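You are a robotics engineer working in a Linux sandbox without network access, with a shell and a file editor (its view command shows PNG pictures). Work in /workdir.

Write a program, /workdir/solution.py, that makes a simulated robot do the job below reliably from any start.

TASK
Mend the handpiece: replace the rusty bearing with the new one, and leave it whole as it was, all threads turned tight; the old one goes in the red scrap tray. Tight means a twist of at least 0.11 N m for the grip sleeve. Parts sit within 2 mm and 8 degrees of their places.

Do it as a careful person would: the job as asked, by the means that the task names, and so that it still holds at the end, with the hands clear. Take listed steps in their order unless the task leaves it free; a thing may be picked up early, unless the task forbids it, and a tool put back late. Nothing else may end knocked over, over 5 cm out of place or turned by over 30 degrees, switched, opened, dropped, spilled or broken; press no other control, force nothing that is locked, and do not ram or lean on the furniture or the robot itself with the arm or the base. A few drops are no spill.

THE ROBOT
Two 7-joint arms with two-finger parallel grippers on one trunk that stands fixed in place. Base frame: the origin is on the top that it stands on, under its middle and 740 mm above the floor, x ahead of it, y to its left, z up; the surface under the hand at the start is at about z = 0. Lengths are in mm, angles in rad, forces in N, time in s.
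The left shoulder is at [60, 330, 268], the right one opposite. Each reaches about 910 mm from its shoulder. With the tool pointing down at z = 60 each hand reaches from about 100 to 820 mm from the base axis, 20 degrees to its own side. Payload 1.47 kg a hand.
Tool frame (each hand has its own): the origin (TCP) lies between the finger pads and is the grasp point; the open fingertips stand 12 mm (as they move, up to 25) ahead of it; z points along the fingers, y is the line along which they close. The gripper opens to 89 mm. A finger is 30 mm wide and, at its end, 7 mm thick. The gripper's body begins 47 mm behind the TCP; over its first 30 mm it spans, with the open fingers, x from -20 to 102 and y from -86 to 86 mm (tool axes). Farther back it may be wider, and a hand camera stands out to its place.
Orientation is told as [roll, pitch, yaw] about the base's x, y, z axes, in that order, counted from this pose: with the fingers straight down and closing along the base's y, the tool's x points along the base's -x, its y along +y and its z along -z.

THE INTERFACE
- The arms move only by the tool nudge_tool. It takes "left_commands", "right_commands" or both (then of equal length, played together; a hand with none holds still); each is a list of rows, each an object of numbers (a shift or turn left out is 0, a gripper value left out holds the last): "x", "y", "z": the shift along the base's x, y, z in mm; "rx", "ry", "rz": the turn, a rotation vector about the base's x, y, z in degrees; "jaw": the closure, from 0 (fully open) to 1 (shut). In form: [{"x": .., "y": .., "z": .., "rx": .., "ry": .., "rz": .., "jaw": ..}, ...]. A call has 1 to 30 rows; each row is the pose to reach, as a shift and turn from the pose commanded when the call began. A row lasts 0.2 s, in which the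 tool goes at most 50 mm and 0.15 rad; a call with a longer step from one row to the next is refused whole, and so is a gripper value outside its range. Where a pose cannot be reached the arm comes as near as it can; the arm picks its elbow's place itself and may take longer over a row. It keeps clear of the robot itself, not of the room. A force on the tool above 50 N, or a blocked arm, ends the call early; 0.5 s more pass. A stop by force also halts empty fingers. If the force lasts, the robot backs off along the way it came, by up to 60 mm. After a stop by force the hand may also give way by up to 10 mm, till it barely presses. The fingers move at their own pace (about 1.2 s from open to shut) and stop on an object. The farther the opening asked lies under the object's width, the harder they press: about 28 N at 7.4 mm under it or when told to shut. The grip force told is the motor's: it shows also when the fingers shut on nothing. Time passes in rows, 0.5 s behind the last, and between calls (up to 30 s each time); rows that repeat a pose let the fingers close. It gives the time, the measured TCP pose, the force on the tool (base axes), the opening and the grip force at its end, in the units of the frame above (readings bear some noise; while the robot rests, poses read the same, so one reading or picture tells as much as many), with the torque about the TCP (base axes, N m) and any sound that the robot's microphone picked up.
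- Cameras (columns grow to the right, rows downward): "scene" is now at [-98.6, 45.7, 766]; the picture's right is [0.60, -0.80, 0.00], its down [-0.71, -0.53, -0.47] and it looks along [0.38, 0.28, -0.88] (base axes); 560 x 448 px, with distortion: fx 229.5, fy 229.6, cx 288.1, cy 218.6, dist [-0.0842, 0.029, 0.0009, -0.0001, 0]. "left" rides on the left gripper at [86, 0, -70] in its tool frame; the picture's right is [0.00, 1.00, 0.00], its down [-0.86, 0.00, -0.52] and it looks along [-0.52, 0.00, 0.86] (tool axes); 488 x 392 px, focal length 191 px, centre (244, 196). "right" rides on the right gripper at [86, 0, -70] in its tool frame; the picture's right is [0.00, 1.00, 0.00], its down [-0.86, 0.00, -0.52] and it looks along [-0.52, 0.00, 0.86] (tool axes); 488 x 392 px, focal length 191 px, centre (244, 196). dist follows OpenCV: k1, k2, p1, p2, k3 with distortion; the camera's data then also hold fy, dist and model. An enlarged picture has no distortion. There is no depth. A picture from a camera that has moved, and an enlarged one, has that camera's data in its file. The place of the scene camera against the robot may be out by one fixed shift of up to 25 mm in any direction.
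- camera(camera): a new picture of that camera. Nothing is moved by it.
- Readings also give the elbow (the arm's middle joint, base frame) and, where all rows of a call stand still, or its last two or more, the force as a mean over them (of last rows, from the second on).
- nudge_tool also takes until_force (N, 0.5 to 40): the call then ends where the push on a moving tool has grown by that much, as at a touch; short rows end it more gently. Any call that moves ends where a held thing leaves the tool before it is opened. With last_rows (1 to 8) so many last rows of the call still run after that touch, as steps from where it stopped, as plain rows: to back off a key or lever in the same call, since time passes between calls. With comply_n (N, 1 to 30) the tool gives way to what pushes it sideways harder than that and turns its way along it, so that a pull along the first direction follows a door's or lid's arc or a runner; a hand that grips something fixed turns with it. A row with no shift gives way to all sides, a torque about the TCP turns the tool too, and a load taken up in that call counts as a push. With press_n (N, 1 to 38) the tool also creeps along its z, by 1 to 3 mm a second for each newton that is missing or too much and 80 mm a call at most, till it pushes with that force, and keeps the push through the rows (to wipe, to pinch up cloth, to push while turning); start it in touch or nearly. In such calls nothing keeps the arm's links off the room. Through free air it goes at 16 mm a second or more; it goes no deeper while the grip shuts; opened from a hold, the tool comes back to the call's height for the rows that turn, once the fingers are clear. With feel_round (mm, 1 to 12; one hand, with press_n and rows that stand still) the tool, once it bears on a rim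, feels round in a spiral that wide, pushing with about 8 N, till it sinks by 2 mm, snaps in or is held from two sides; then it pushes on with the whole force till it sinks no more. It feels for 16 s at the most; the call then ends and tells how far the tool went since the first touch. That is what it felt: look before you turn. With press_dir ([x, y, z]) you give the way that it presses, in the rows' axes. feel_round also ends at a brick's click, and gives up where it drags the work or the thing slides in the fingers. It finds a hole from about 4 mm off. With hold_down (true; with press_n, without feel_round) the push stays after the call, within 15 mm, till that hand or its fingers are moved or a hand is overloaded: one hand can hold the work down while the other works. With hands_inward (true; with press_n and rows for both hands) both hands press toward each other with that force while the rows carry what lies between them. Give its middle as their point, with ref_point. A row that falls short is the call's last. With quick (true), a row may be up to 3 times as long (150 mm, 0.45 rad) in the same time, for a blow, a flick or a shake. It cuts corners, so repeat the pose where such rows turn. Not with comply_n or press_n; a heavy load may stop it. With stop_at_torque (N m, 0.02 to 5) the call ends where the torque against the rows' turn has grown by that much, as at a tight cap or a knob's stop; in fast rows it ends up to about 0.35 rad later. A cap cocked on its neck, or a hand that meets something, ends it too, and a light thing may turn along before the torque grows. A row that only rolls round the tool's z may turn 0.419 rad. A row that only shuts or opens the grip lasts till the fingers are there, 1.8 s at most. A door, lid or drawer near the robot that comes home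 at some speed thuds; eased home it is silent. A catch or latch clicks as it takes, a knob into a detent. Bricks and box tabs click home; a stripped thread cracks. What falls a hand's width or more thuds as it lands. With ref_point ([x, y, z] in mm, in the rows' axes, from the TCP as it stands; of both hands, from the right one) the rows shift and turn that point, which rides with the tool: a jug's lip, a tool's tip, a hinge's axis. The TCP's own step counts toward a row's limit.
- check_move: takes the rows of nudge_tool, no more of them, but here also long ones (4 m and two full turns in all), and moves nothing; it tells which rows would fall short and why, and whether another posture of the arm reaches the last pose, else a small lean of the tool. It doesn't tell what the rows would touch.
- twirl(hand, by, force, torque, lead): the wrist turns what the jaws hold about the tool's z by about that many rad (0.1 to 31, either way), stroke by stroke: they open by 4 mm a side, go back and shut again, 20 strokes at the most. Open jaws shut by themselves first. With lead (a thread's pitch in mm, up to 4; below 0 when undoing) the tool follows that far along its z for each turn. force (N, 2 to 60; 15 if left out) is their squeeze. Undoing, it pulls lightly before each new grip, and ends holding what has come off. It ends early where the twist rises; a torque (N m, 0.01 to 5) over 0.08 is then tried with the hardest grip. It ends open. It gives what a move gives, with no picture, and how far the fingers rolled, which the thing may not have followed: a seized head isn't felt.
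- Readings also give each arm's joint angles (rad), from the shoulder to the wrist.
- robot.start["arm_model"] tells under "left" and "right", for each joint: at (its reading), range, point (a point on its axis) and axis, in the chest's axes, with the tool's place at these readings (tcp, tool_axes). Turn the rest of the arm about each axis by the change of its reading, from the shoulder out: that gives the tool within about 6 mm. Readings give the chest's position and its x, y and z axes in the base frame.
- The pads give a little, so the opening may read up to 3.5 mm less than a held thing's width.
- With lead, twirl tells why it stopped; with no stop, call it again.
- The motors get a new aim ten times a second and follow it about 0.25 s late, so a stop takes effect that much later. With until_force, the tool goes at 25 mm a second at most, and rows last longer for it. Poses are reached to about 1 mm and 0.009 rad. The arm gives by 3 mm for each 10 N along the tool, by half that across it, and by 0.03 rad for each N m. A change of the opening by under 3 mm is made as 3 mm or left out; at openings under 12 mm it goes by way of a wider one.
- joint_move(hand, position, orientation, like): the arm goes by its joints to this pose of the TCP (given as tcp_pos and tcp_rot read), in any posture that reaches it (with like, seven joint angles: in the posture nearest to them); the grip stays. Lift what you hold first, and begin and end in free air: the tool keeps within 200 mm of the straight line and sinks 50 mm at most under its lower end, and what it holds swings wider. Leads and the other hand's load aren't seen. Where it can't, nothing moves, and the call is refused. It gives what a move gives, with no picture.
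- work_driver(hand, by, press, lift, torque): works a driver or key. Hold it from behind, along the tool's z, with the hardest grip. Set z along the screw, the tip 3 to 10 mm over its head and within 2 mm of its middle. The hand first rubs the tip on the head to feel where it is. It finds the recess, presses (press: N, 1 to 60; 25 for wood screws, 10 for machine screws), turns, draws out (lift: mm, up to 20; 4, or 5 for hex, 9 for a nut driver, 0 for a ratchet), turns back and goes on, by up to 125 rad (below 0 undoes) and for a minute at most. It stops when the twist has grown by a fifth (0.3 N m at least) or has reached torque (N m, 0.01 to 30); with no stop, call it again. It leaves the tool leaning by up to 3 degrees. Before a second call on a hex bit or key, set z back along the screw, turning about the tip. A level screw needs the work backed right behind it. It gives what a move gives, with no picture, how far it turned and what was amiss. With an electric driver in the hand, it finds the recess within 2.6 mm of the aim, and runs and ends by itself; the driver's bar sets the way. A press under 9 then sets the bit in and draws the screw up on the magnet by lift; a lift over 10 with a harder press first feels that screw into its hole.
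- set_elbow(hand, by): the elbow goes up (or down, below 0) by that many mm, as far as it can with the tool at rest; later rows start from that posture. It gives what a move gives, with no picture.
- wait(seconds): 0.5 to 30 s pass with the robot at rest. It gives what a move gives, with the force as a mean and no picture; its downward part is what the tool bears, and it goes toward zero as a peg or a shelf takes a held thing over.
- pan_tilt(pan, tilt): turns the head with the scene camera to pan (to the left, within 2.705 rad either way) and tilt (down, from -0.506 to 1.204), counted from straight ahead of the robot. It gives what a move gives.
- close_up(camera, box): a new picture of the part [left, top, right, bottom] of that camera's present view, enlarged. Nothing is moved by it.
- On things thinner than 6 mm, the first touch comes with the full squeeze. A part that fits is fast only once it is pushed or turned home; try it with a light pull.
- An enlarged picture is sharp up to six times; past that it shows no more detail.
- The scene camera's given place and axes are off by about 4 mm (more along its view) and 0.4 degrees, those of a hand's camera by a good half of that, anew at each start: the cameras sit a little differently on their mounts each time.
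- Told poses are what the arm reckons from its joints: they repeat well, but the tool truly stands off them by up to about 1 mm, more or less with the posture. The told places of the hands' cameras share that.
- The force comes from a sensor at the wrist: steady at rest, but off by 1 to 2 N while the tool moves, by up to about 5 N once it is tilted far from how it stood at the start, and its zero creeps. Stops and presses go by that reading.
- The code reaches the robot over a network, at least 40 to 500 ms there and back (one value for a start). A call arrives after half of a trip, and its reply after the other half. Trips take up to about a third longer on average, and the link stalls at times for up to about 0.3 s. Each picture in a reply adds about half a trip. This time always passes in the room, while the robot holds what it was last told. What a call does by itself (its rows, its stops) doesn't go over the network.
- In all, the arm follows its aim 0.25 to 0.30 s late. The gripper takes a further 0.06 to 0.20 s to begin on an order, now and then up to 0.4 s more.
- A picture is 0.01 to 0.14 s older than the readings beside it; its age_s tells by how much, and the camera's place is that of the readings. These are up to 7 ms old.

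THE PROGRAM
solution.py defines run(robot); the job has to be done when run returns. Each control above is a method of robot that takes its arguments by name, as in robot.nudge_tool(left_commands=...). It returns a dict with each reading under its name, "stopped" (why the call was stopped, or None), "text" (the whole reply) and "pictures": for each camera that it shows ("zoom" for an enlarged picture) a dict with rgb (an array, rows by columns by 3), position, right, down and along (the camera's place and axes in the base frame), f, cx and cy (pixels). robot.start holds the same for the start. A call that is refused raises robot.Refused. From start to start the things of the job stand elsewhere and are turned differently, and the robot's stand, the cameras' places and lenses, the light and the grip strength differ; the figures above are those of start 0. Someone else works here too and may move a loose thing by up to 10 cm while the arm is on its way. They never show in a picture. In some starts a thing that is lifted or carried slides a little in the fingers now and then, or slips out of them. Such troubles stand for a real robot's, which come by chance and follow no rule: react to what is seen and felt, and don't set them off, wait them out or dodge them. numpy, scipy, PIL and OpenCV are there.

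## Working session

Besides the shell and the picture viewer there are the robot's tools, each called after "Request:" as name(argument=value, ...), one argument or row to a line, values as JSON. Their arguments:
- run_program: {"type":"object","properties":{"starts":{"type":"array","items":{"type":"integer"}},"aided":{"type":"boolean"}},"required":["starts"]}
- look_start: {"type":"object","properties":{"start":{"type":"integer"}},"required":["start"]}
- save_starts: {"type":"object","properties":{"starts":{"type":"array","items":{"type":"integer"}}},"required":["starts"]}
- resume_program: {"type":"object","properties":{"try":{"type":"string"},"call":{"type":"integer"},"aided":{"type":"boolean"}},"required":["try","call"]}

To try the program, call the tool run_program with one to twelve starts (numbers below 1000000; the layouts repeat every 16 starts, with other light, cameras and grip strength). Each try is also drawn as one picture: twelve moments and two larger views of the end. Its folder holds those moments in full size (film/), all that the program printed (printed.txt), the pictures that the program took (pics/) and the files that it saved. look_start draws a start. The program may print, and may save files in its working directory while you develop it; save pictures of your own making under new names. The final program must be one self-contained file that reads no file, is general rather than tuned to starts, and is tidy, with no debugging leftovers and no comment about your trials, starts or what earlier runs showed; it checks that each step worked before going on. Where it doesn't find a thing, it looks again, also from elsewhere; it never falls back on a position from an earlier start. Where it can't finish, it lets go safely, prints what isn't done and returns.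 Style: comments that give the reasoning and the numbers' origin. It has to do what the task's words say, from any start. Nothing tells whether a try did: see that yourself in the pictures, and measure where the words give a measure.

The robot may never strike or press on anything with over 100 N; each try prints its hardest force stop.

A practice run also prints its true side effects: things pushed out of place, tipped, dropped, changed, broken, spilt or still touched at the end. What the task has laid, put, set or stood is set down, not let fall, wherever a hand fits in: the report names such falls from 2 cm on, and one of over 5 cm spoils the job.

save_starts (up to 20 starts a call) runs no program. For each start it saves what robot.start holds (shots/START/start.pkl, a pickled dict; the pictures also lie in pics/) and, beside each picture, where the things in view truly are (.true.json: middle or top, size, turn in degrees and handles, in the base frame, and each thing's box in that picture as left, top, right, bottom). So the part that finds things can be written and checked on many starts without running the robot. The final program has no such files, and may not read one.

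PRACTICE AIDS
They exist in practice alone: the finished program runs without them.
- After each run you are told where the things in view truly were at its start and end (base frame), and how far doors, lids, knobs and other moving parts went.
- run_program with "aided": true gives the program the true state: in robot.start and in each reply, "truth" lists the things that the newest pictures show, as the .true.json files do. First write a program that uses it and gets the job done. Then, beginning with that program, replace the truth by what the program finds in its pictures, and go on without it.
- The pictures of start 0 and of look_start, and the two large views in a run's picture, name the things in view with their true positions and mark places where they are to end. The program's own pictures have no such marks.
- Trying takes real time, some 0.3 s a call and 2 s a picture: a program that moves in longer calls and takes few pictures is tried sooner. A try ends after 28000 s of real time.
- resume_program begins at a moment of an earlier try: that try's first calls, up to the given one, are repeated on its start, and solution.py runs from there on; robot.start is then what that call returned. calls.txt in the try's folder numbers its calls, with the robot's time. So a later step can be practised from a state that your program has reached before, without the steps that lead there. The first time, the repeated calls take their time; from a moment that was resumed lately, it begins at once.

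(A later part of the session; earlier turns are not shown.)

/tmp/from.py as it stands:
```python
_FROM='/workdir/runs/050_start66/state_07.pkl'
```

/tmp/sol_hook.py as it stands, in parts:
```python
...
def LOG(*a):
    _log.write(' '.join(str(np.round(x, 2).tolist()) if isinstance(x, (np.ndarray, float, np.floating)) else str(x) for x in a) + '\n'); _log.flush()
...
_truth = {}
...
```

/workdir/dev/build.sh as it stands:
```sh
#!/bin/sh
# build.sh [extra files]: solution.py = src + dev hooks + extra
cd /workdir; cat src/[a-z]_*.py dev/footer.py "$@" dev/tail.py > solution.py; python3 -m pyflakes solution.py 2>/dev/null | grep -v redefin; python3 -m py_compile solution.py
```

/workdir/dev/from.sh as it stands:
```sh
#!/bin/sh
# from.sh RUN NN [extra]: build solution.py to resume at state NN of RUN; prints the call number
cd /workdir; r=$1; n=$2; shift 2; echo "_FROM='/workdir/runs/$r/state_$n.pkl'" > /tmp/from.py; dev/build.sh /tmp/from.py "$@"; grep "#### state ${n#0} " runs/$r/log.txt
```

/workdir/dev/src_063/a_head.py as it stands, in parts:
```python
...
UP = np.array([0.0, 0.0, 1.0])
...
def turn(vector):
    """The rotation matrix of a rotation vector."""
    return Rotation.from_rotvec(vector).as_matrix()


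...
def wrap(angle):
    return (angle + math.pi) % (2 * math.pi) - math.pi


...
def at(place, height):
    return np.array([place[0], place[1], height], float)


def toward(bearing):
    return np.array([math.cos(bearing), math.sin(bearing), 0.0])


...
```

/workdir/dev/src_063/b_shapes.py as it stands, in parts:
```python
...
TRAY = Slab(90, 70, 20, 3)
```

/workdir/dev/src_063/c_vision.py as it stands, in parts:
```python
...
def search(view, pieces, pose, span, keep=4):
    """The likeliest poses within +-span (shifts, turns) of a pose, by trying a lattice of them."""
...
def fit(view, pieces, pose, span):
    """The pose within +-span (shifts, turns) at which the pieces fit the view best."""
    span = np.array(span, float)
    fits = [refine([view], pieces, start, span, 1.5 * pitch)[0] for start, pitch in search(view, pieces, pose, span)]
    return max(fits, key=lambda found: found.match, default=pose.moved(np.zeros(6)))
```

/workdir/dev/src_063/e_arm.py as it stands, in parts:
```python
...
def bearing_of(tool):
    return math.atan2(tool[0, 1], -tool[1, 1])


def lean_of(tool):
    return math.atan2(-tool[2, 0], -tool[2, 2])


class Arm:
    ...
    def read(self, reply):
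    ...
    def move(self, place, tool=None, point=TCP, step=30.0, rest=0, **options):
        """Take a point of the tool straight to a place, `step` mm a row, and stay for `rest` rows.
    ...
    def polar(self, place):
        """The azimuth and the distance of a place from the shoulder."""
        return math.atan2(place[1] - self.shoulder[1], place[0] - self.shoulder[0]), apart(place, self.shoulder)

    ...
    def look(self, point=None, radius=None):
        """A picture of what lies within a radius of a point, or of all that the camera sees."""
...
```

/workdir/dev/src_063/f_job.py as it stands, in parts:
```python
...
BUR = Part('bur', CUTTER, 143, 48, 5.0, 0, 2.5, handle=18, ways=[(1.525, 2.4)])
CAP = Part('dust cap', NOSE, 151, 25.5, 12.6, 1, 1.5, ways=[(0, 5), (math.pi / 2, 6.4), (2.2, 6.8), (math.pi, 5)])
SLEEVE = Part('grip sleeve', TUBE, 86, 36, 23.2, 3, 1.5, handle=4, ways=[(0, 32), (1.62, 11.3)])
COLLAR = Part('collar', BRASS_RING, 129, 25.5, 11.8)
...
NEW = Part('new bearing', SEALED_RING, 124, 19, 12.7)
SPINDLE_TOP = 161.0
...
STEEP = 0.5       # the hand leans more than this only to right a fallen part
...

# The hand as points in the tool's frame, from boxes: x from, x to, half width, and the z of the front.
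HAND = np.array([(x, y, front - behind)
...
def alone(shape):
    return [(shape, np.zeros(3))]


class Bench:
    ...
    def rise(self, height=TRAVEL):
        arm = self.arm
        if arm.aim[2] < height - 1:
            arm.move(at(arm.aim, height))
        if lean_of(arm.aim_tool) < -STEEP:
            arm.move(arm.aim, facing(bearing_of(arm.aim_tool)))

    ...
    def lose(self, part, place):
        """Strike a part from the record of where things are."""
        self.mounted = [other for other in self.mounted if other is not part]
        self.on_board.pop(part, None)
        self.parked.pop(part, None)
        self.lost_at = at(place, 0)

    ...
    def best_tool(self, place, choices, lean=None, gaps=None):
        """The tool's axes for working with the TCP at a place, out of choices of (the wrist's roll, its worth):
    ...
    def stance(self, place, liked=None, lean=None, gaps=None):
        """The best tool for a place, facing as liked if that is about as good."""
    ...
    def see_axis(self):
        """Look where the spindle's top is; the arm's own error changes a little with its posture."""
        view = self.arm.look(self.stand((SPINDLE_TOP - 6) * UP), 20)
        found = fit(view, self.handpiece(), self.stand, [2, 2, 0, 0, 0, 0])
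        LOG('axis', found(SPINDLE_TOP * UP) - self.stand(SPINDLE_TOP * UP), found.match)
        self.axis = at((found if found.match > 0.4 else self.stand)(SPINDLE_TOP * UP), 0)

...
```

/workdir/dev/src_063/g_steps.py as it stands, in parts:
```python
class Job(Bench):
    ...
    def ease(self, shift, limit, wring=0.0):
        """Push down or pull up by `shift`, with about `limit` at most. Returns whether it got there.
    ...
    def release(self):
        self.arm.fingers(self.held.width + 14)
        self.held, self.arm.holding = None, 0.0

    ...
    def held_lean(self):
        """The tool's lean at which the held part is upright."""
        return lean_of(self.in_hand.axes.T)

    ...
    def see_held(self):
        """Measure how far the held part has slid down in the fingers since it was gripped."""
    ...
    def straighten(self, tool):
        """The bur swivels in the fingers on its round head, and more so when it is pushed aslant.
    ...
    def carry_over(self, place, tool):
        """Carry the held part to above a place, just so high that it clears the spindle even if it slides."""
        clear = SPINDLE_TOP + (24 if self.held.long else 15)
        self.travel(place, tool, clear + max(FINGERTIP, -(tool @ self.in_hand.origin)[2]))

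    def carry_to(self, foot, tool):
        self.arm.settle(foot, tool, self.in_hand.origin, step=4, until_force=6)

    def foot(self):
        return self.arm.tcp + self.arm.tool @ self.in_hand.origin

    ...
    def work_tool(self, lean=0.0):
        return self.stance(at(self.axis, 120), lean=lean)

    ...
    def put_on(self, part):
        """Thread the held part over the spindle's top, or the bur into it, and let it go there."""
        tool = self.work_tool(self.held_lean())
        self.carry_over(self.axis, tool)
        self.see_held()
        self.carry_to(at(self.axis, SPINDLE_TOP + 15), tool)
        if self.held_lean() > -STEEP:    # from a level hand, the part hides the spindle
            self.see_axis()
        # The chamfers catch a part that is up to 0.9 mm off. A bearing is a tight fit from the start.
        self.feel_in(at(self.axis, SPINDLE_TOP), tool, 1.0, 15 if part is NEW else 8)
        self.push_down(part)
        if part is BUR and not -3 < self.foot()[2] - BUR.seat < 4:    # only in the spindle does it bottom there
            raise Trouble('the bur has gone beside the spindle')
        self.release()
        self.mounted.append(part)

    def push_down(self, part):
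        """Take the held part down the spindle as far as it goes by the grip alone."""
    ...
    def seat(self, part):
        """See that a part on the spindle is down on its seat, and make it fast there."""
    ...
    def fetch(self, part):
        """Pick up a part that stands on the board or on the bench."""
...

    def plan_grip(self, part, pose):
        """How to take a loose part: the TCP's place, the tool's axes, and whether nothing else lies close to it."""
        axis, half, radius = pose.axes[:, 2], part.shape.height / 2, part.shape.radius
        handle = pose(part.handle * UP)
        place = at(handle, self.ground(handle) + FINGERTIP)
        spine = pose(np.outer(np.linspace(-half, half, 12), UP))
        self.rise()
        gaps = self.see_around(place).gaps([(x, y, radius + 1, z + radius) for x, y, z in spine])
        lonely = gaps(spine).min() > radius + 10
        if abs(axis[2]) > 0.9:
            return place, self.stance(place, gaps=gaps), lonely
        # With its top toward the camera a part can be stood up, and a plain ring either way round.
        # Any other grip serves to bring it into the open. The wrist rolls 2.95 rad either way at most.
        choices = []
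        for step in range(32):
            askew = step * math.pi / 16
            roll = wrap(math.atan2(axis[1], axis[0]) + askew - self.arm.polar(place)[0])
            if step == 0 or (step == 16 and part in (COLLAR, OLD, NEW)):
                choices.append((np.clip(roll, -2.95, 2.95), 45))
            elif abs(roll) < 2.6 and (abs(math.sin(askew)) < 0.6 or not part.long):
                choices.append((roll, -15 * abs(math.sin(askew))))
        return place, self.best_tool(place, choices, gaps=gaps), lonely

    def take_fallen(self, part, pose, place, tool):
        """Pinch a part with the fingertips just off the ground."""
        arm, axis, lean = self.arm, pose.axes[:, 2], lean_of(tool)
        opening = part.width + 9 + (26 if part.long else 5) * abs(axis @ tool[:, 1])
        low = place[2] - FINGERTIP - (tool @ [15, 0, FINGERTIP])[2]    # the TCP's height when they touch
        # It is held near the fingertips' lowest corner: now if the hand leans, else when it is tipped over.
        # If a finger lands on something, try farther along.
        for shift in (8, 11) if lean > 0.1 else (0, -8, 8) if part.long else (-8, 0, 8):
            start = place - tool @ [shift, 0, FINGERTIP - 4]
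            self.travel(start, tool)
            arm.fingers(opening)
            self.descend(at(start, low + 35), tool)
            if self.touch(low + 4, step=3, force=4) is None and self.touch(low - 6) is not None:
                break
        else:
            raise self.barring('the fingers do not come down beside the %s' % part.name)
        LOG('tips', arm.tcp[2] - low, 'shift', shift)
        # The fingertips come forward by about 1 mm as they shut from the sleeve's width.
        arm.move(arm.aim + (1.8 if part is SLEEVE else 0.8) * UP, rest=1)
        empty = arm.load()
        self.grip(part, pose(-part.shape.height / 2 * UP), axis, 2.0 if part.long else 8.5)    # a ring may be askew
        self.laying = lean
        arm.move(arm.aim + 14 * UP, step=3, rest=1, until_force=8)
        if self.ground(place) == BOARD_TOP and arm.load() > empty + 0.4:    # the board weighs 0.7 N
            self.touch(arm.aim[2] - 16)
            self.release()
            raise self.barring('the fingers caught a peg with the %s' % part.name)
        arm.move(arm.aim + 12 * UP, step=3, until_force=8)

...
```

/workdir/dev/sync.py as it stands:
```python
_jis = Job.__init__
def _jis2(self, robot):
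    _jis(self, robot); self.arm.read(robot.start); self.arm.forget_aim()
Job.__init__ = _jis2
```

```bash
cd /workdir && awk '/#### state 5 /{f=1} f' runs/067_start121/log.txt | head -62 | cut -c1-200; grep -n "TROUBLE" runs/067_start121/log.txt | cut -c1-120; grep -n -i "mount\|see_axis\|^axis" runs/067_start121/log.txt | cut -c1-160 | head -20
```

```text
#### state 5 call 259 fit the new bearing
==== step install new bearing 5
stance [51.69, 201.33, 37.0] 0.61 0.36 -1.23 9.73 9.73
  l t484 c260 [221.8, 98.4, 238.0] b-55 tilt [0.0, -4.0] F [-0.5, 0.7, -0.6] q137 [1.0, -0.0, 0.0] w 26.2 
  l t486 c261 [51.3, 202.0, 237.9] b-58 tilt [-182.0, 300.0] F [-0.4, 0.4, -0.4] q137 [1.2, 0.2, 0.2] w 26.2 
  l t487 c262 [51.7, 201.7, 238.0] b-58 tilt [-183.0, 302.0] F [-0.7, 0.4, -0.4] q137 [1.2, 0.2, 0.2] w 26.2 
view 39
board again [67.69, 179.33, 0.0] 0.85
view 40
board fits [0.12, 0.17, 0.71, 0.18]
  l t490 c265 [51.7, 201.7, 237.9] b-58 tilt [-183.0, 302.0] F [-0.5, 0.5, -0.3] q137 [1.2, 0.2, 0.2] w 26.2 
  l t491 c266 [55.1, 194.2, 237.8] b-58 tilt [-184.0, 304.0] F [-0.6, 0.7, -0.2] q137 [1.1, 0.2, 0.2] w 26.2 
  l t493 c267 [55.2, 194.5, 110.2] b-58 tilt [-184.0, 306.0] F [-0.7, 0.5, -0.2] q137 [1.2, 0.2, 0.2] w 26.2 
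  l t496 c268 [55.1, 194.3, 62.1] b-58 tilt [-182.0, 303.0] F [-0.6, 0.7, -0.2] q137 [1.2, 0.3, 0.1] w 26.2 
view 41
standing new bearing [50.72, 200.9, 18.0] [-0.66, 0.76, 0.0] 0.8
  l t497 c270 [54.4, 195.1, 62.0] b-58 tilt [-184.0, 302.0] F [-0.6, 0.5, -0.1] q137 [1.2, 0.3, 0.1] w 26.2 
  l t499 c271 [54.3, 195.1, 39.3] b-58 tilt [-182.0, 303.0] F [-0.8, 0.6, -0.4] q137 [1.2, 0.3, 0.1] w 26.2 
   TRUE trimming bur [89, 183, 36] tilt 0
  l t501 c272 [54.4, 195.0, 39.4] b-59 tilt [-185.0, 299.0] F [-0.6, 0.6, -0.4] q137 [1.2, 0.3, 0.1] w 12.9 
   TRUE new bearing [51, 200, 47] tilt 0
  l t503 c273 [54.7, 194.8, 65.5] b-59 tilt [-185.0, 299.0] F [-0.6, 0.5, -0.5] q137 [1.2, 0.3, 0.1] w 12.9 
stance [164.9, 171.7, 120.0] 0.0 0.36 -0.0 30.0 30
   TRUE new bearing [52, 200, 183] tilt 1
  l t505 c274 [54.7, 194.8, 201.7] b-59 tilt [-186.0, 300.0] F [-0.6, 0.7, -0.5] q137 [1.2, 0.2, 0.2] w 12.2 
   TRUE new bearing [163, 177, 183] tilt 1
  l t506 c275 [165.7, 171.9, 201.0] b-56 tilt [-197.0, 294.0] F [-0.7, 0.6, -0.4] q137 [1.0, 0.0, -0.0] w 12.2 
   TRUE new bearing [162, 177, 183] tilt 1
  l t507 c276 [164.9, 171.5, 200.9] b-56 tilt [-195.0, 294.0] F [-0.8, 0.5, -0.4] q137 [1.0, 0.0, -0.0] w 12.2 
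view 42
held new bearing [0.94, -0.05, 22.29] 0.9 was [1.01, 0.0, 22.48]
   TRUE new bearing [166, 171, 179] tilt 1
  l t509 c278 [168.1, 165.9, 197.5] b-56 tilt [-195.0, 294.0] F [-0.6, 0.5, -0.3] q137 [1.0, 0.0, -0.0] w 12.2 
   TRUE new bearing [165, 171, 179] tilt 1
  l t510 c279 [168.0, 166.1, 197.5] b-56 tilt [-196.0, 295.0] F [-0.6, 0.6, -0.4] q137 [1.0, 0.0, -0.0] w 12.2 
   TRUE new bearing [166, 170, 179] tilt 1
  l t511 c280 [169.2, 165.2, 197.4] b-56 tilt [-195.0, 294.0] F [-0.6, 0.7, -0.4] q137 [1.0, 0.0, -0.0] w 12.2 
  l t512 c281 [169.2, 165.2, 197.4] b-56 tilt [-196.0, 295.0] F [-0.4, 0.7, -0.3] q137 [1.0, 0.0, -0.0] w 12.2 
view 43
axis [0.25, -0.07, 0.0] 0.76
   TRUE new bearing [166, 171, 169] tilt 1
  l t514 c283 [168.8, 165.7, 187.1] b-56 tilt [-196.0, 295.0] F [-0.6, 0.6, -0.3] q137 [1.0, 0.0, -0.0] w 12.2 
   TRUE new bearing [166, 171, 164] tilt 1
  l t517 c284 [168.6, 166.0, 181.8] b-56 tilt [-196.0, 295.0] F [-0.7, 0.6, 0.1] q137 [1.0, 0.0, -0.0] w 12.2 
entry new bearing [0.0, -0.0, 0.0] 160.63
   TRUE new bearing [167, 170, 164] tilt 1
  l t518 c285 [171.3, 166.7, 181.9] b-35 tilt [-289.0, 201.0] F [-1.0, 1.8, 7.8] q137 [0.9, -0.0, 0.2] w 12.2 
   TRUE new bearing [166, 168, 163] tilt 2
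  l t520 c286 [167.2, 162.7, 181.4] b-78 tilt [-75.0, 342.0] F [-0.7, 1.0, 11.8] q137 [1.0, 0.0, -0.3] w 12.2 
   TRUE new bearing [169, 169, 163] tilt 4
  l t523 c287 [173.0, 165.3, 181.2] b-35 tilt [-289.0, 198.0] F [0.0, -0.5, 12.7] q137 [0.9, 0.0, 0.2] w 12.2 
   TRUE new bearing [167, 167, 163] tilt 7
  l t525 c288 [167.8, 161.9, 180.7] b-78 tilt [-70.0, 341.0] F [0.7, -1.0, 10.6] q137 [1.1, 0.0, -0.2] w 12.2 
   TRUE new bearing [169, 168, 163] tilt 15
  l t527 c289 [173.0, 165.1, 179.8] b-35 tilt [-288.0, 196.0] F [0.2, -0.5, 12.6] q137 [0.9, 0.0, 0.2] w 12.2 
   TRUE new bearing [167, 167, 162] tilt 20
  l t530 c290 [167.3, 161.4, 178.9] b-78 tilt [-75.0, 337.0] F [-1.0, -3.1, 9.6] q137 [1.1, 0.0, -0.2] w 12.2 
ease 0.37 181.8:0.4(0) 181.9:8.1(1) 181.4:12.1(0) 181.2:13.0(1) 180.7:10.9(2) 179.8:12.9(1) 178.9:9.9(4)
   TRUE new bearing [167, 168, 162] tilt 21
  l t531 c291 [169.9, 163.6, 178.7] b-56 tilt [-195.0, 289.0] F [-0.3, -1.7, 5.9] q137 [1.0, 0.0, -0.0] w 12.2 
   TRUE new bearing [170, 169, 162] tilt 22
  l t533 c292 [174.1, 166.3, 178.6] b-25 tilt [-319.0, 142.0] F [1.2, 1.6, 12.5] q137 [0.8, -0.0, 0.3] w 12.2 
516:TROUBLE the new bearing is not seen on the handpiece
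578:TROUBLE the fingers do not come down beside the new bearing
626:TROUBLE the fingers do not come down beside the new bearing
676:TROUBLE the fingers do not come down beside the new bearing
725:TROUBLE the fingers do not come down beside the new bearing
775:TROUBLE the fingers do not come down beside the new bearing
22:   TRUE black mounting plate [150, -152, 7] tilt 0
46:mount [164.69, 171.59, -3.68, 1.98, 2.22] [164.75, 171.6, 0.2] [-0.32, 0.02] 0.7 [-4.13, 1.87, 2.24] [-0.77, 1.97, -0.31]
55:axis [0.18, 0.27, 0.0] 0.75
125:axis [-0.28, 0.17, -0.0] 0.77
235:axis [0.19, 0.44, 0.0] 0.46
308:axis [-0.05, 0.24, -0.0] 0.76
353:axis [0.2, 0.1, 0.0] 0.72
481:axis [0.25, -0.07, 0.0] 0.76
527:axis [-0.06, 0.23, -0.0] 0.67
556:   TRUE orange mounting plate [155, -395, 15] tilt 0
```

```bash
cd /workdir && cat > /tmp/ent.py <<'EOF'
import glob, re, numpy as np
for f in sorted(glob.glob('/workdir/runs/0[3-6]*/log.txt')):
    L = open(f).read().split('\n')
    for i, l in enumerate(L):
        if l.startswith('entry new'):
            prev = [x for x in L[:i] if re.match(r'  [lr] t', x)][-1]
            j = next((k for k in range(i, min(i + 60, len(L))) if L[k].startswith(('ease', 'entry new')) and k > i), None)
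            if j is None or not L[j].startswith('ease'): print(f[14:26], l); continue
            nxt = next(x for x in L[j:] if re.match(r'  [lr] t', x))
            P = lambda x: np.array(eval(re.search(r'\[[^\]]*\]', x).group(0)))
            tilt = np.hypot(*eval(re.search(r'tilt (\[[^\]]*\])', prev).group(1)))
            hs = re.findall(r'([\d.]+):([-\d.]+)\((\d+)\)', L[j])
            z0 = float(hs[0][0])
            print(f[14:26], 'lean%3d' % tilt, l.split()[-1], 'aside' if 'entry new bearing [0.0' not in l and '[-0.0' not in l else '', 'drift %.1f' % np.hypot(*(P(nxt) - P(prev))[:2]), ' '.join('%.1f/%.0f' % (z0 - float(a), float(b)) for a, b, c in hs[1:]))
EOF
./py /tmp/ent.py > /tmp/ent.txt; wc -l /tmp/ent.txt; awk '{print}' /tmp/ent.txt | grep -v "lean  [0-9]" | cut -c1-120; grep "lean  [0-9]" /tmp/ent.txt | awk '{print NF-6, $6}' | sort | uniq -c | sort -k2,2n -k3,3n | awk '{printf "%s strokes drift %s x%s; ", $2,$3,$1}'; echo; grep "lean  [0-9]" /tmp/ent.txt | awk 'NF>10' | cut -c1-120 | head -14
```

```text
71 /tmp/ent.txt
037_start0/l lean196 159.93  drift 0.6 0.6/8 1.9/7 3.4/12
037_start14/ lean 79 160.46  drift 0.7 0.5/8 2.0/6 3.2/11
037_start15/ lean196 159.75  drift 0.5 0.2/8 2.0/8 3.2/10
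037_start17/ lean120 159.8  drift 0.9 0.6/8 2.1/8 3.2/10
037_start8/l lean163 159.56  drift 0.4 0.3/8 1.9/6 3.2/9
037_start9/l lean238 159.81  drift 0.9 0.4/8 1.4/7 2.9/13
043_start32/ lean195 160.08  drift 0.5 0.3/6 1.7/9 2.9/9
043_start33/ lean122 159.94  drift 0.6 0.2/7 1.9/6 3.5/12
043_start41/ lean234 159.96  drift 0.2 0.6/7 2.1/11 3.2/8
044_start48/ lean234 159.73  drift 0.1 1.0/6 2.8/7
044_start57/ lean239 160.78  drift 0.5 1.3/4 2.9/9
045_start49/ lean233 160.17  drift 0.3 0.2/8 1.7/8 3.0/10
045_start56/ lean160 159.85  drift 0.4 0.5/8 2.1/7 3.4/11
045_start62/ lean 82 160.57  drift 0.3 0.4/6 1.5/9 3.1/11
048_start64/ lean317 159.98  drift 0.2 0.7/7 2.2/7 3.6/10
048_start72/ lean235 159.97  drift 0.7 1.1/4 2.6/8 4.7/9
049_start41/ lean351 159.83  drift 0.8 0.7/8 2.3/8 3.5/7
049_start57/ lean353 160.21  drift 0.5 0.9/4 2.8/9
049_start64/ lean315 159.82  drift 0.3 1.0/7 2.2/9 3.7/9
049_start7/l lean 11 159.88  drift 0.6 0.5/7 1.3/7 2.2/10 3.7/12
049_start72/ lean232 160.05  drift 0.5 1.1/6 2.9/8
049_start73/ lean356 160.08  drift 0.0 0.7/7 2.3/9 3.9/10
049_start78/ lean159 160.27  drift 0.4 0.6/6 2.5/7 3.8/9
050_start64/ lean315 159.88  drift 0.4 0.8/7 2.2/8 3.6/9
050_start65/ lean196 160.08  drift 0.5 0.4/7 1.8/8 3.4/9
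050_start73/ lean352 159.97  drift 0.3 0.5/8 2.2/8 3.6/10
050_start79/ lean319 160.19  drift 0.3 0.6/6 2.3/7 4.1/9
053_start81/ lean196 159.69  drift 0.2 0.9/5 2.6/10 4.0/8
053_start89/ lean355 160.0  drift 0.6 1.4/7 2.9/6
067_start121 lean354 160.63  drift 2.7 -0.1/8 0.4/12 0.6/13 1.1/11 2.0/13 2.9/10
2 strokes drift 0.1 x1; 3 strokes drift 0.1 x2; 3 strokes drift 0.2 x5; 3 strokes drift 0.3 x4; 3 strokes drift 0.4 x6; 3 strokes drift 0.5 x4; 3 strokes drift 0.6 x2; 3 strokes drift 0.7 x1; 3 strokes drift 0.8 x1; 3 strokes drift 0.9 x2; 4 strokes drift 0.1 x1; 4 strokes drift 0.2 x2; 4 strokes drift 0.3 x1; 4 strokes drift 0.4 x2; 4 strokes drift 0.5 x3; 4 strokes drift 0.6 x1; 4 strokes drift 0.7 x1; 4 strokes drift 0.9 x1; 11 strokes drift 3.0 x1; 
040_start2/l lean  8 None  drift 3.0 2.7/1 2.6/6 7.2/1 10.1/-1 13.8/0 17.0/1 20.7/0 23.0/0 26.2/0 29.0/0 32.7/-0
```

```bash
cd /workdir
sed -n 545,630p runs/067_start121/log.txt | grep -v "^view\|^  File\|^    \|^Traceback" | grep -n "stance\|stopped\|TROUBLE\|fallen\|SEARCH\|plan\|TRUE new\|TRUE.*tray" | cut -c1-190 | head -30; grep "^stance" runs/067_start121/log.txt | tail -5; grep -n "def feel_in" -A18 src/g_steps.py | head -3; grep -n "def ease" -A32 src/g_steps.py | grep -n "LOG\|DEV\|range"
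```

```text
6:stance [195.01, 44.05, 25.0] -1.67 0.0 45 -25.57 0.12
20:   TRUE rusty bearing [257, 89, 7] tilt 0; scrap [223, 95, 4] tilt None; red scrap tray [223, 95, 10] tilt 0
32:TROUBLE the fingers do not come down beside the new bearing
50:stance [195.49, 43.74, 25.0] 1.47 0.0 45 -27.43 0.0
70:   TRUE scrap [224, 95, 4] tilt None; red scrap tray [224, 95, 10] tilt 0
72:TROUBLE the fingers do not come down beside the new bearing
stance [195.01, 44.05, 25.0] -1.67 0.0 45 -25.57 0.12
stance [195.49, 43.74, 25.0] 1.47 0.0 45 -27.43 0.0
stance [195.48, 43.87, 25.0] -1.09 0.0 -8.33 -7.94 0.14
stance [195.68, 44.0, 25.0] 2.2 0.0 -10.61 -8.95 -0.32
stance [195.6, 44.1, 25.0] -0.5 0.0 -13.86 -10.59 -0.11
146:    def feel_in(self, mouth, tool, pitch, eased):
147-        """Lower the held part 5 mm into or over a mouth. From its rim, look anew and try again, then a little aside."""
148-        for radius, angle in [(0, 0)] * 2 + [(1, k * 1.05) for k in range(6)] + [(2, k * 0.63) for k in range(10)]:
9:20-        trace = []  #DEV
12:23-        for stroke in range(60):
16:27-            trace.append('%.1f:%.1f(%.0f)' % (arm.tcp[2], load[2], np.hypot(*load[:2])))  #DEV
25:36-        LOG('ease', wring, ' '.join(trace))
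```

```bash
cd /workdir && sed -n 12,40p src/g_steps.py; sed -n 146,166p src/g_steps.py; grep -n "def plan_grip" -A46 src/g_steps.py | grep -n "LOG\|DEV"; grep -n "feel_in" src/*.py; grep -n "LOG('stance" src/*.py
```

```text
    def ease(self, shift, limit, wring=0.0):
        """Push down or pull up by `shift`, with about `limit` at most. Returns whether it got there.

        A load along the tool bends the arm sideways too, which would jam the part: so give way.
        Wringing to and fro about the part's axis turns most of the friction away from the push.
        """
        arm, way = self.arm, math.copysign(1, shift)
        goal, straight, heights = arm.tcp[2] + shift, arm.aim_tool, []
        trace = []  #DEV
        pivot = self.in_hand.origin if self.held else TCP
        wring *= math.cos(lean_of(straight))    # a level hand would swing the whole arm about
        for stroke in range(60):
            load, to_go = arm.force - self.unloaded, way * (goal - arm.tcp[2])
            spare = limit + way * load[2]
            heights.append(way * arm.tcp[2])
            trace.append('%.1f:%.1f(%.0f)' % (arm.tcp[2], load[2], np.hypot(*load[:2])))  #DEV
            done = to_go < 0.3 or (stroke > 0 and (arm.heard('pop') or arm.heard('snap')))
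            if done or (stroke > 2 and spare < 3 and heights[-1] - heights[-4] < 0.5):
                break
            # The arm gives by 0.3 mm a newton along the tool and by half of that across it.
            step = np.clip(0.3 * spare, -1, 3.0 if wring and limit > 12 else 1.2)
            aside = 0.12 * load[:2] * (np.hypot(*load[:2]) > 1)
            arm.move(arm.aim + arm.aim_tool @ pivot + np.r_[aside, way * step],
                     turn(wring * (-1) ** stroke * UP) @ straight, pivot, step=1.5, rest=2, loaded=True)
        LOG('ease', wring, ' '.join(trace))
        if wring:
            arm.move(arm.aim + arm.aim_tool @ pivot + [0.12, 0.12, 0.25] * load, straight, pivot, rest=1, loaded=True)
        return done

    def feel_in(self, mouth, tool, pitch, eased):
        """Lower the held part 5 mm into or over a mouth. From its rim, look anew and try again, then a little aside."""
        for radius, angle in [(0, 0)] * 2 + [(1, k * 1.05) for k in range(6)] + [(2, k * 0.63) for k in range(10)]:
            if self.held is BUR and mouth[2] == SPINDLE_TOP and lean_of(tool) > -STEEP:
                tool = self.straighten(tool)
            aside = pitch * radius * toward(bearing_of(tool) + angle)
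            self.carry_to(mouth + aside + 5 * UP, tool)
            self.unloaded = self.arm.force.copy()
            met = self.lower(mouth[2] - 5, step=0.6)
            LOG('entry', self.held.name, aside, met)
            if met is None or (eased and self.ease(-3, eased, wring=0.4)):
                return
            if self.held is BUR:    # it creeps up in the fingers with each push, and the rim tells how far
                self.note_held(Pose(at(self.foot(), mouth[2]), self.held_pose().axes))
            self.arm.move(self.arm.aim + 16 * UP, step=8, loaded=True)
            self.see_held()
        raise Trouble('the %s does not find its way in' % self.held.name)

    # ---- at the handpiece ----

    def work_tool(self, lean=0.0):
40:523-        LOG('tips', arm.tcp[2] - low, 'shift', shift)
src/g_steps.py:146:    def feel_in(self, mouth, tool, pitch, eased):
src/g_steps.py:288:        self.feel_in(at(self.axis, SPINDLE_TOP), tool, 1.0, 15 if part is NEW else 8)
src/g_steps.py:417:        self.feel_in(at(place, BLOCK_TOP), tool, 2.0, 0)    # the funnel catches a tip that is up to 1.6 mm off
src/f_job.py:196:        LOG('stance', place, roll, lean, worth, merit(roll, worth, lean) + 150 * lean - worth, self.room(place, facing(azimuth + roll, lean), known))
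```

```bash
cd /workdir && cat > /tmp/e.py <<'EOF'
def rep(path, old, new):
    s = open(path).read()
    assert s.count(old) == 1, (path, old, s.count(old))
    open(path, 'w').write(s.replace(old, new))
G, F = 'src/g_steps.py', 'src/f_job.py'
rep(G, "def ease(self, shift, limit, wring=0.0):", "def ease(self, shift, limit, wring=0.0, strokes=60):")
rep(G, "        for stroke in range(60):\n", "        for stroke in itertools.count():\n")
rep(G, "            if done or (stroke > 2 and spare < 3", "            if done or stroke == strokes or (stroke > 2 and spare < 3")
rep(G, '''    def feel_in(self, mouth, tool, pitch, eased):
        """Lower the held part 5 mm into or over a mouth. From its rim, look anew and try again, then a little aside."""
        for radius, angle in [(0, 0)] * 2 + [(1, k * 1.05) for k in range(6)] + [(2, k * 0.63) for k in range(10)]:
            if self.held is BUR and mouth[2] == SPINDLE_TOP and lean_of(tool) > -STEEP:
                tool = self.straighten(tool)
            aside = pitch * radius * toward(bearing_of(tool) + angle)
''', '''    def enter(self):
        """Wring the held part, which touches the spindle's top, 3 mm farther. Returns whether it goes."""
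        if self.held is not NEW:
            return self.ease(-3, 8, wring=0.4)
        # A bearing is a tight fit from the start. Caught by the chamfers, it sinks about 2 mm in two strokes.
        # If it does not, it stands on the rim, and more strokes would roll it off.
        return self.ease(-1.2, 15, wring=0.4, strokes=2) and self.ease(-2, 15, wring=0.4)

    def feel_in(self, mouth, tool, pitch):
        """Lower the held part 5 mm into or over a mouth. From its rim, look anew and try again a little aside."""
        spindle = mouth[2] == SPINDLE_TOP
        # A miss may swivel the bur, so it gets a second try in the middle.
        for x, y in [(0, 0)] * (2 if self.held is BUR else 1) + ASIDE:
            if self.held is BUR and spindle and lean_of(tool) > -STEEP:
                tool = self.straighten(tool)
            aside = turn(bearing_of(tool) * UP) @ [pitch * x, pitch * y, 0]
''')
rep(G, "if met is None or (eased and self.ease(-3, eased, wring=0.4)):", "if met is None or (spindle and self.enter()):")
rep(G, """        # The chamfers catch a part that is up to 0.9 mm off. A bearing is a tight fit from the start.
        self.feel_in(at(self.axis, SPINDLE_TOP), tool, 1.0, 15 if part is NEW else 8)
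""", """        self.feel_in(at(self.axis, SPINDLE_TOP), tool, 1.0)    # the chamfers catch a part that is up to 0.9 mm off
""")
rep(G, "tool, 2.0, 0)    # the funnel", "tool, 2.0)    # the funnel")
import glob
for p in glob.glob('src/*.py'):
    s = open(p).read()
    key = "# The hand as points in the tool's frame"
    if key in s:
        open(p, 'w').write(s.replace(key, """# Steps to try after a miss, toward the camera and across. A picture tells the first less well, so they come first.
ASIDE = sorted(((x, y) for x in range(-2, 3) for y in range(-2, 3) if 0 < x * x + y * y < 6),
               key=lambda step: step[0] ** 2 + 2 * step[1] ** 2)

""" + key))
# parts next to a wall of the tray
rep(G, '''    def plan_grip(self, part, pose):
''', '''    def square_to_wall(self, place):
        """The two rolls of the wrist that close the fingers along the tray's wall, if that stands beside a place."""
        def outside():
            return np.abs((place - self.tray.origin) @ self.tray.axes)[:2] - TRAY.half

        if outside().max() < 30:
            view = self.arm.look(at(self.tray.origin, TRAY.height), 70)
            found = fit(view, alone(TRAY), self.tray, [10, 10, 0, 0, 0, 0.2])
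            LOG('tray fit', found.origin, math.degrees(math.atan2(found.axes[1, 0], found.axes[0, 0])), found.match)
            self.tray = found if found.match > 0.3 else self.tray
        if not -25 < outside().max() < 20:
            return []
        x, y, _ = self.tray.axes[:, outside().argmax()]
        return [wrap(math.atan2(side * y, side * x) - self.arm.polar(place)[0]) for side in (1, -1)]

    def plan_grip(self, part, pose):
''')
rep(G, '''        if abs(axis[2]) > 0.9:
            return place, self.stance(place, gaps=gaps), lonely
''', '''        # Beside a wall a ring can be taken in one way only: with the fingers' edges along the wall.
        # The wrist rolls 2.95 rad either way at most.
        choices = [(roll, 80) for roll in self.square_to_wall(place) if abs(roll) < 2.95 and not part.long]
        if abs(axis[2]) > 0.9:
            choices += [(roll, -2 * abs(roll)) for roll in np.linspace(-2.3, 2.3, 31)]
            return place, self.best_tool(place, choices, gaps=gaps), lonely
''')
rep(G, '''        # Any other grip serves to bring it into the open. The wrist rolls 2.95 rad either way at most.
        choices = []
''', '''        # Any other grip serves to bring it into the open.
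''')
rep(G, "else (-8, 0, 8):", "else (-8, 0, 8, -11, 11):")
EOF
./py /tmp/e.py && cat > /tmp/lost.py <<'EOF'
_jil = Job.__init__
def _jil2(self, robot):
    _jil(self, robot); self.lose(NEW, self.axis)
    for t in robot.start.get('truth') or []:
        p = {'grip sleeve': SLEEVE, 'dust cap': CAP, 'brass collar': COLLAR}.get(t['name'])
        if p: self.parked[p] = at(t['centre'], 0)
    self.parked.update(_PARK)
Job.__init__ = _jil2
_rs = RESUME
def RESUME(job, steps): return _rs(job, steps)[:1]
EOF
cat > /tmp/one.py <<'EOF'
_rs = RESUME
def RESUME(job, steps): return _rs(job, steps)[:1]
EOF
dev/from.sh 067_start121 05 /tmp/one.py; grep -n "not seen on the handpiece" -B8 runs/067_start121/log.txt | grep "  l t" | tail -1 | cut -c1-60
```

```text
#### state 5 call 259 fit the new bearing
513-  l t542 c296 [171.0, 161.4, 174.5] b-56 tilt [-195.0, 2
```

Request:
resume_program(
  try="067_start121",
  call=259,
  aided=true,
)

```text
start 121: the program ran to its end; ended at 582 s after 57 calls; force stops 0; side effects: none; picture: runs/068_start121/film.png
truly, at the start (base frame, mm): trimming bur middle [165.0, 172.0, 169.0], turned -90.0 degrees; grip sleeve middle [165.0, 172.0, 118.0], turned -90.0 degrees; dust cap middle [165.0, 172.0, 156.0], turned -90.0 degrees; scrap top [223.0, 96.0, 4.0], turned -143.0 degrees; handpiece leaflet middle [507.0, 167.0, 133.0], turned -90.0 degrees; red scrap tray middle [223.0, 96.0, 10.0], turned -143.0 degrees
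truly, at the end (base frame, mm): new bearing middle [165.0, 172.0, 127.0], turned -92.0 degrees; trimming bur middle [89.0, 183.0, 36.0], turned -137.0 degrees; grip sleeve middle [345.0, 161.0, 32.0], turned 162.0 degrees; dust cap middle [272.0, 214.0, 5.0], turned 165.0 degrees; scrap top [223.0, 96.0, 4.0], turned -143.0 degrees; parts board middle [69.0, 181.0, 13.0], turned -84.0 degrees; red scrap tray middle [223.0, 96.0, 10.0], turned -143.0 degrees; plaster mould middle [155.0, -651.0, 14.0], turned -90.0 degrees; guide pin middle [314.0, -554.0, 61.0], turned -90.0 degrees; gold flask bottom middle [155.0, -773.0, 17.0], turned -90.0 degrees
Done: the new bearing is in, the handpiece is whole and tight, the old bearing is in the tray.
```

```bash
cd /workdir && cp dev/final_063.py solution.py; r=$(ls -d runs/06[89]* | tail -1); echo $r; grep "^entry\|^ease\|TRUE new\|TROUBLE\|^held\|^height\|^axis" $r/log.txt | tail -42 | cut -c1-150 | sed 's/   TRUE new bearing//' | tr '\n' '|'
```

```text
runs/068_start121
 [51, 201, 21] tilt 0| [51, 200, 47] tilt 0| [52, 201, 182] tilt 0| [162, 178, 182] tilt 0|held new bearing [1.1, -0.07, 22.86] 0.9 was [1.18, 0.0, 23.07]| [166, 171, 179] tilt 0| [166, 171, 178] tilt 0|axis [-0.19, 0.21, -0.0] 0.79| [165, 171, 168] tilt 0| [166, 171, 168] tilt 0| [165, 172, 162] tilt 0|entry new bearing [0.0, 0.0, 0.0] 159.81| [165, 172, 161] tilt 0|ease 0.37 181.6:0.3(0) 180.6:6.8(4)| [165, 172, 159] tilt 0|ease 0.37 180.4:0.4(0) 179.8:8.5(5) 178.2:7.5(3)| [165, 172, 158] tilt 0| [165, 172, 156] tilt 0|ease 0.56 178.1:2.2(3) 177.5:8.8(2) 175.0:7.8(2)|height new bearing [0.1, 0.06, 153.14] 0.79| [165, 172, 155] tilt 0| [165, 172, 153] tilt 0| [165, 172, 151] tilt 0| [165, 172, 148] tilt 0| [165, 172, 145] tilt 0| [165, 172, 142] tilt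 0| [165, 172, 140] tilt 0| [165, 172, 137] tilt 1| [165, 172, 134] tilt 0| [165, 172, 132] tilt 0| [165, 172, 129] tilt 0| [165, 172, 127] tilt 0|ease 0.6 172.3:-0.1(1) 171.9:6.7(3) 170.1:8.1(2) 167.6:7.7(3) 165.0:7.2(3) 162.3:7.3(3) 159.3:8.0(2) 156.7:6.8(3) 153.8:8.6(2) 151.1:8.0(3) 148.6:8.3(|height new bearing [0.43, 0.29, 124.52] 0.59|
```

```bash
cd /workdir && cat > dev/entry.py <<'EOF'
def _work(self):
    self.fetch(NEW)
    tool = self.work_tool(self.held_lean())
    self.carry_over(self.axis, tool); self.see_held()
    self.carry_to(at(self.axis, SPINDLE_TOP + 15), tool); self.see_axis()
    for err in [(1.5, 0), (2.3, 0), (-1.6, 0), (0, 1.6), (1.3, -1.3), (-2.3, 0.5), (2.6, 0.7), (0, 0)]:
        LOG('CYCLE', err)
        self.feel_in(at(self.axis, SPINDLE_TOP) + turn(bearing_of(tool) * UP) @ [*err, 0], tool, 1.0)
        LOG('IN', self.foot(), _truth.get('new bearing'))
        if err == (0, 0): break
        self.ease(6, 15, wring=0.4)
        self.arm.move(self.arm.aim + 14 * UP, step=4, loaded=True)
        self.see_held()
    self.push_down(NEW); self.release(); self.mounted.append(NEW); self.seat(NEW); self.rise()
    print('cycle done')
Job.work = _work
EOF
cat > dev/ent.sh <<'EOF'
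#!/bin/sh
awk '/^CYCLE/{printf "\n%s %s: ", $2, $3} /^entry/{printf " [e %s]", $NF} /TRUE new/{t=$NF} /^ease/{split($3,a,":"); split($NF,b,":"); printf " %.1f/%d t%s", a[1]-b[1], NF-3, t} /^IN/{printf " IN %s %s %s t%s ||", $5,$6,$7,$8} /TROUBLE|Trouble/{print}' /workdir/runs/$1/log.txt; echo
EOF
chmod +x dev/ent.sh; dev/from.sh 067_start121 05 dev/entry.py
```

```text
#### state 5 call 259 fit the new bearing
```

Request:
resume_program(
  try="067_start121",
  call=259,
  aided=true,
)

```text
start 121: the program ran to its end; ended at 966 s after 308 calls; force stops 0; side effects: none; picture: runs/069_start121/film.png
truly, at the start (base frame, mm): trimming bur middle [165.0, 172.0, 169.0], turned -90.0 degrees; grip sleeve middle [165.0, 172.0, 118.0], turned -90.0 degrees; dust cap middle [165.0, 172.0, 156.0], turned -90.0 degrees; scrap top [223.0, 96.0, 4.0], turned -143.0 degrees; handpiece leaflet middle [507.0, 167.0, 133.0], turned -90.0 degrees; red scrap tray middle [223.0, 96.0, 10.0], turned -143.0 degrees
truly, at the end (base frame, mm): new bearing middle [165.0, 172.0, 127.0], turned -94.0 degrees; brass collar middle [295.0, 270.0, 4.0], turned 2.0 degrees; trimming bur middle [89.0, 183.0, 36.0], turned -137.0 degrees; grip sleeve middle [345.0, 161.0, 32.0], turned 162.0 degrees; dust cap middle [272.0, 214.0, 5.0], turned 165.0 degrees; rusty bearing middle [220.0, 97.0, 7.0], turned -93.0 degrees; scrap top [223.0, 96.0, 4.0], turned -143.0 degrees; parts board middle [69.0, 181.0, 13.0], turned -84.0 degrees; red scrap tray middle [223.0, 96.0, 10.0], turned -143.0 degrees; yellow lower cast middle [149.0, -57.0, 17.0], turned -90.0 degrees; handpiece leaflet middle [507.0, 167.0, 133.0], turned -90.0 degrees; upper articulator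 frame middle [303.0, -100.0, 10.0], turned -90.0 degrees; black mounting plate middle [150.0, -152.0, 7.0], turned -90.0 degrees; plaster mould middle [155.0, -651.0, 14.0], turned -90.0 degrees; guide pin middle [314.0, -554.0, 61.0], turned -90.0 degrees; gold flask bottom middle [155.0, -773.0, 17.0], turned -90.0 degrees
cycle done
```

```bash
cd /workdir && dev/ent.sh 069_start121 | cut -c1-400; dev/from.sh 059_start93 05 dev/entry.py
```

```text
(1.5, 0):  [e 161.25] 0.6/2 t4 [e 159.67] 2.4/2 t6 2.1/2 t6 IN ((165.0, 172.0, 158.0), t6) || -8.2/4 t5
(2.3, 0):  [e 160.41] 0.1/2 t5 [e 160.12] 2.8/2 t6 2.0/2 t6 IN ((165.0, 172.0, 157.0), t5) || -6.9/3 t5
(-1.6, 0):  [e 161.1] 1.6/1 t5 2.6/2 t5 IN ((165.0, 172.0, 159.0), t5) || -6.7/3 t5
(0, 1.6):  [e 160.76] 0.2/2 t5 [e 160.94] 1.2/1 t5 3.4/2 t5 IN ((165.0, 172.0, 159.0), t5) || -7.5/3 t5
(1.3, -1.3):  [e 160.9] 0.6/2 t6 [e 160.58] 2.8/2 t7 3.0/3 t6 IN ((165.0, 172.0, 157.0), t6) || -9.1/4 t6
(-2.3, 0.5):  [e 161.11] 3.1/2 t5 2.5/2 t6 IN ((165.0, 172.0, 158.0), t6) || -7.4/3 t6
(2.6, 0.7):  [e 160.16] 0.2/2 t6 [e 160.07] -0.2/2 t6 [e 159.92] -0.1/2 t7 [e 159.91] 0.0/2 t8 [e 159.98] 0.0/2 t8 [e 159.84] 0.2/2 t9 [e 160.26] 0.5/2 t10 [e 159.45] -0.1/2 t11 [e 159.49] 0.4/2 t12 [e 159.09] 2.4/2 t13 1.8/2 t7 IN ((165.0, 172.0, 159.0), t7) || -6.2/3 t7
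(0, 0):  [e 159.6] 2.9/2 t7 2.0/2 t5 IN ((165.0, 172.0, 157.0), t5) || 3.4/2 t5 28.8/13 t0
#### state 5 call 437 fit the new bearing
```

Request:
resume_program(
  try="059_start93",
  call=437,
  aided=true,
)

```text
start 93: the program ran to its end; ended at 1563 s after 293 calls; force stops 0; side effects: none; picture: runs/070_start93/film.png
truly, at the start (base frame, mm): trimming bur middle [265.0, 222.0, 169.0], turned -90.0 degrees; grip sleeve middle [265.0, 222.0, 118.0], turned -90.0 degrees; dust cap middle [265.0, 222.0, 156.0], turned -90.0 degrees; scrap top [351.0, 201.0, 4.0], turned -133.0 degrees; parts board middle [310.0, 336.0, 13.0], turned -105.0 degrees; yellow lower cast middle [249.0, -7.0, 17.0], turned -90.0 degrees; red scrap tray middle [351.0, 201.0, 10.0], turned -133.0 degrees
truly, at the end (base frame, mm): new bearing middle [265.0, 222.0, 127.0], turned -63.0 degrees; trimming bur middle [330.0, 333.0, 36.0], turned -65.0 degrees; grip sleeve middle [406.0, 292.0, 32.0], turned -51.0 degrees; dust cap middle [393.0, 96.0, 5.0], turned 159.0 degrees; scrap top [351.0, 201.0, 4.0], turned -133.0 degrees; red scrap tray middle [351.0, 201.0, 10.0], turned -133.0 degrees; parts board middle [310.0, 337.0, 13.0], turned -104.0 degrees; yellow lower cast middle [249.0, -7.0, 17.0], turned -90.0 degrees; handpiece leaflet middle [584.0, 222.0, 133.0], turned -90.0 degrees; upper articulator frame middle [403.0, -50.0, 10.0], turned -90.0 degrees; black mounting plate middle [250.0, -102.0, 7.0], turned -90.0 degrees
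cycle done
```

```bash
cd /workdir && cp dev/final_063.py solution.py; dev/ent.sh 070_start93 | cut -c1-400
```

```text
(1.5, 0):  [e 160.64] 0.0/2 t1 [e 159.69] 1.6/2 t1 2.1/2 t2 IN ((265.0, 222.0, 159.0), t2) || -8.8/4 t2
(2.3, 0):  [e 160.89] 0.1/2 t2 [e 160.3] 1.9/2 t2 2.7/3 t1 IN ((265.0, 222.0, 158.0), t1) || -8.2/4 t2
(-1.6, 0):  [e 160.9] 2.4/2 t1 3.1/3 t1 IN ((265.0, 222.0, 158.0), t1) || -9.8/5 t2
(0, 1.6):  [e 160.99] 1.2/1 t2 2.2/2 t2 IN ((265.0, 222.0, 160.0), t1) || -5.9/3 t2
(1.3, -1.3):  [e 160.89] 0.0/2 t1 [e 161.12] 0.4/2 t2 [e 160.85] 0.0/2 t2 [e 161.06] 0.3/2 t2 [e 160.07] 1.8/2 t2 2.5/3 t2 IN ((265.0, 222.0, 158.0), t2) || -7.8/4 t2
(-2.3, 0.5):  [e 160.9] 1.8/2 t1 3.0/3 t1 IN ((265.0, 222.0, 158.0), t2) || -7.9/4 t2
(2.6, 0.7):  [e 160.78] -0.1/2 t1 [e 160.7] -0.2/2 t2 [e 160.91] 0.2/2 t2 [e 160.61] -0.1/2 t2 [e 160.92] 0.2/2 t2 [e 160.84] 1.1/1 t3 3.1/3 t3 IN ((265.0, 222.0, 159.0), t3) || -8.2/4 t3
(0, 0):  [e 160.03] 1.7/2 t2 2.6/3 t2 IN ((265.0, 222.0, 158.0), t2) || 30.8/15 t2
```

```bash
cd /workdir; sed -n 295,301p runs/067_start121/calls.txt | tr '\n' ';'; echo "_PARK = {}" > /tmp/park.py; dev/from.sh 067_start121 05 dev/sync.py /tmp/park.py /tmp/lost.py
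```

```text
295 540.5 s nudge_tool;296 542.2 s nudge_tool;297 542.3 s close_up;298 542.5 s close_up;299 543.9 s nudge_tool;300 544.9 s nudge_tool;301 545.0 s close_up;#### state 5 call 259 fit the new bearing
```

Request:
resume_program(
  try="067_start121",
  call=298,
  aided=true,
)

```text
start 121: the program ran to its end; ended at 596 s after 29 calls; force stops 0; side effects: none; picture: runs/071_start121/film.png
truly, at the start (base frame, mm): trimming bur middle [165.0, 172.0, 169.0], turned -90.0 degrees; grip sleeve middle [165.0, 172.0, 118.0], turned -90.0 degrees; dust cap middle [165.0, 172.0, 156.0], turned -90.0 degrees; scrap top [223.0, 96.0, 4.0], turned -143.0 degrees; handpiece leaflet middle [507.0, 167.0, 133.0], turned -90.0 degrees; red scrap tray middle [223.0, 96.0, 10.0], turned -143.0 degrees
truly, at the end (base frame, mm): new bearing middle [165.0, 172.0, 127.0], turned -93.0 degrees; brass collar middle [295.0, 270.0, 4.0], turned 2.0 degrees; trimming bur middle [89.0, 183.0, 36.0], turned -137.0 degrees; grip sleeve middle [345.0, 161.0, 32.0], turned 162.0 degrees; dust cap middle [272.0, 214.0, 5.0], turned 165.0 degrees; rusty bearing middle [220.0, 97.0, 7.0], turned -93.0 degrees; scrap top [223.0, 96.0, 4.0], turned -143.0 degrees; parts board middle [69.0, 181.0, 13.0], turned -84.0 degrees; red scrap tray middle [223.0, 96.0, 10.0], turned -143.0 degrees; plaster mould middle [155.0, -651.0, 14.0], turned -90.0 degrees; guide pin middle [314.0, -554.0, 61.0], turned -90.0 degrees; gold flask bottom middle [155.0, -773.0, 17.0], turned -90.0 degrees
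Done: the new bearing is in, the handpiece is whole and tight, the old bearing is in the tray.
```

```bash
cd /workdir && grep "^tray fit\|^tips\|TROUBLE\|^fallen\|^entry\|^set down" runs/071_start121/log.txt | cut -c1-130; echo "_PARK = {SLEEVE: at((298,297),0), CAP: at((274,209),0), COLLAR: at((321,168),0)}" > /tmp/park.py; dev/from.sh 067_start121 05 dev/sync.py /tmp/park.py /tmp/lost.py
```

```text
#### state 5 call 259 fit the new bearing
```

Request:
resume_program(
  try="064_start121",
  call=307,
  aided=true,
)

```text
start 121: the program ran to its end; ended at 1638 s after 611 calls; force stops 0; side effects: none; picture: runs/072_start121/film.png
truly, at the start (base frame, mm): trimming bur middle [165.0, 172.0, 169.0], turned -90.0 degrees; grip sleeve middle [165.0, 172.0, 118.0], turned -90.0 degrees; dust cap middle [165.0, 172.0, 156.0], turned -90.0 degrees; scrap top [223.0, 96.0, 4.0], turned -143.0 degrees; handpiece leaflet middle [507.0, 167.0, 133.0], turned -90.0 degrees; red scrap tray middle [223.0, 96.0, 10.0], turned -143.0 degrees
truly, at the end (base frame, mm): new bearing middle [259.0, 81.0, 10.0], turned 7.0 degrees; brass collar middle [321.0, 168.0, 4.0], turned 160.0 degrees; trimming bur middle [90.0, 181.0, 36.0], turned -134.0 degrees; grip sleeve middle [298.0, 297.0, 32.0], turned -79.0 degrees; dust cap middle [274.0, 209.0, 5.0], turned 128.0 degrees; rusty bearing middle [233.0, 86.0, 7.0], turned -124.0 degrees; scrap top [231.0, 87.0, 4.0], turned -142.0 degrees; red scrap tray middle [231.0, 87.0, 10.0], turned -142.0 degrees; handpiece leaflet middle [507.0, 167.0, 133.0], turned -90.0 degrees; yellow lower cast middle [149.0, -57.0, 17.0], turned -90.0 degrees; plaster mould middle [155.0, -651.0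, 14.0], turned -90.0 degrees; guide pin middle [314.0, -554.0, 61.0], turned -90.0 degrees; parts board middle [70.0, 180.0, 13.0], turned -84.0 degrees; upper articulator frame middle [303.0, -100.0, 10.0], turned -90.0 degrees; gold flask bottom middle [155.0, -773.0, 17.0], turned -90.0 degrees
Stopped: the fingers do not come down beside the new bearing. Not done: fit the new bearing.
```

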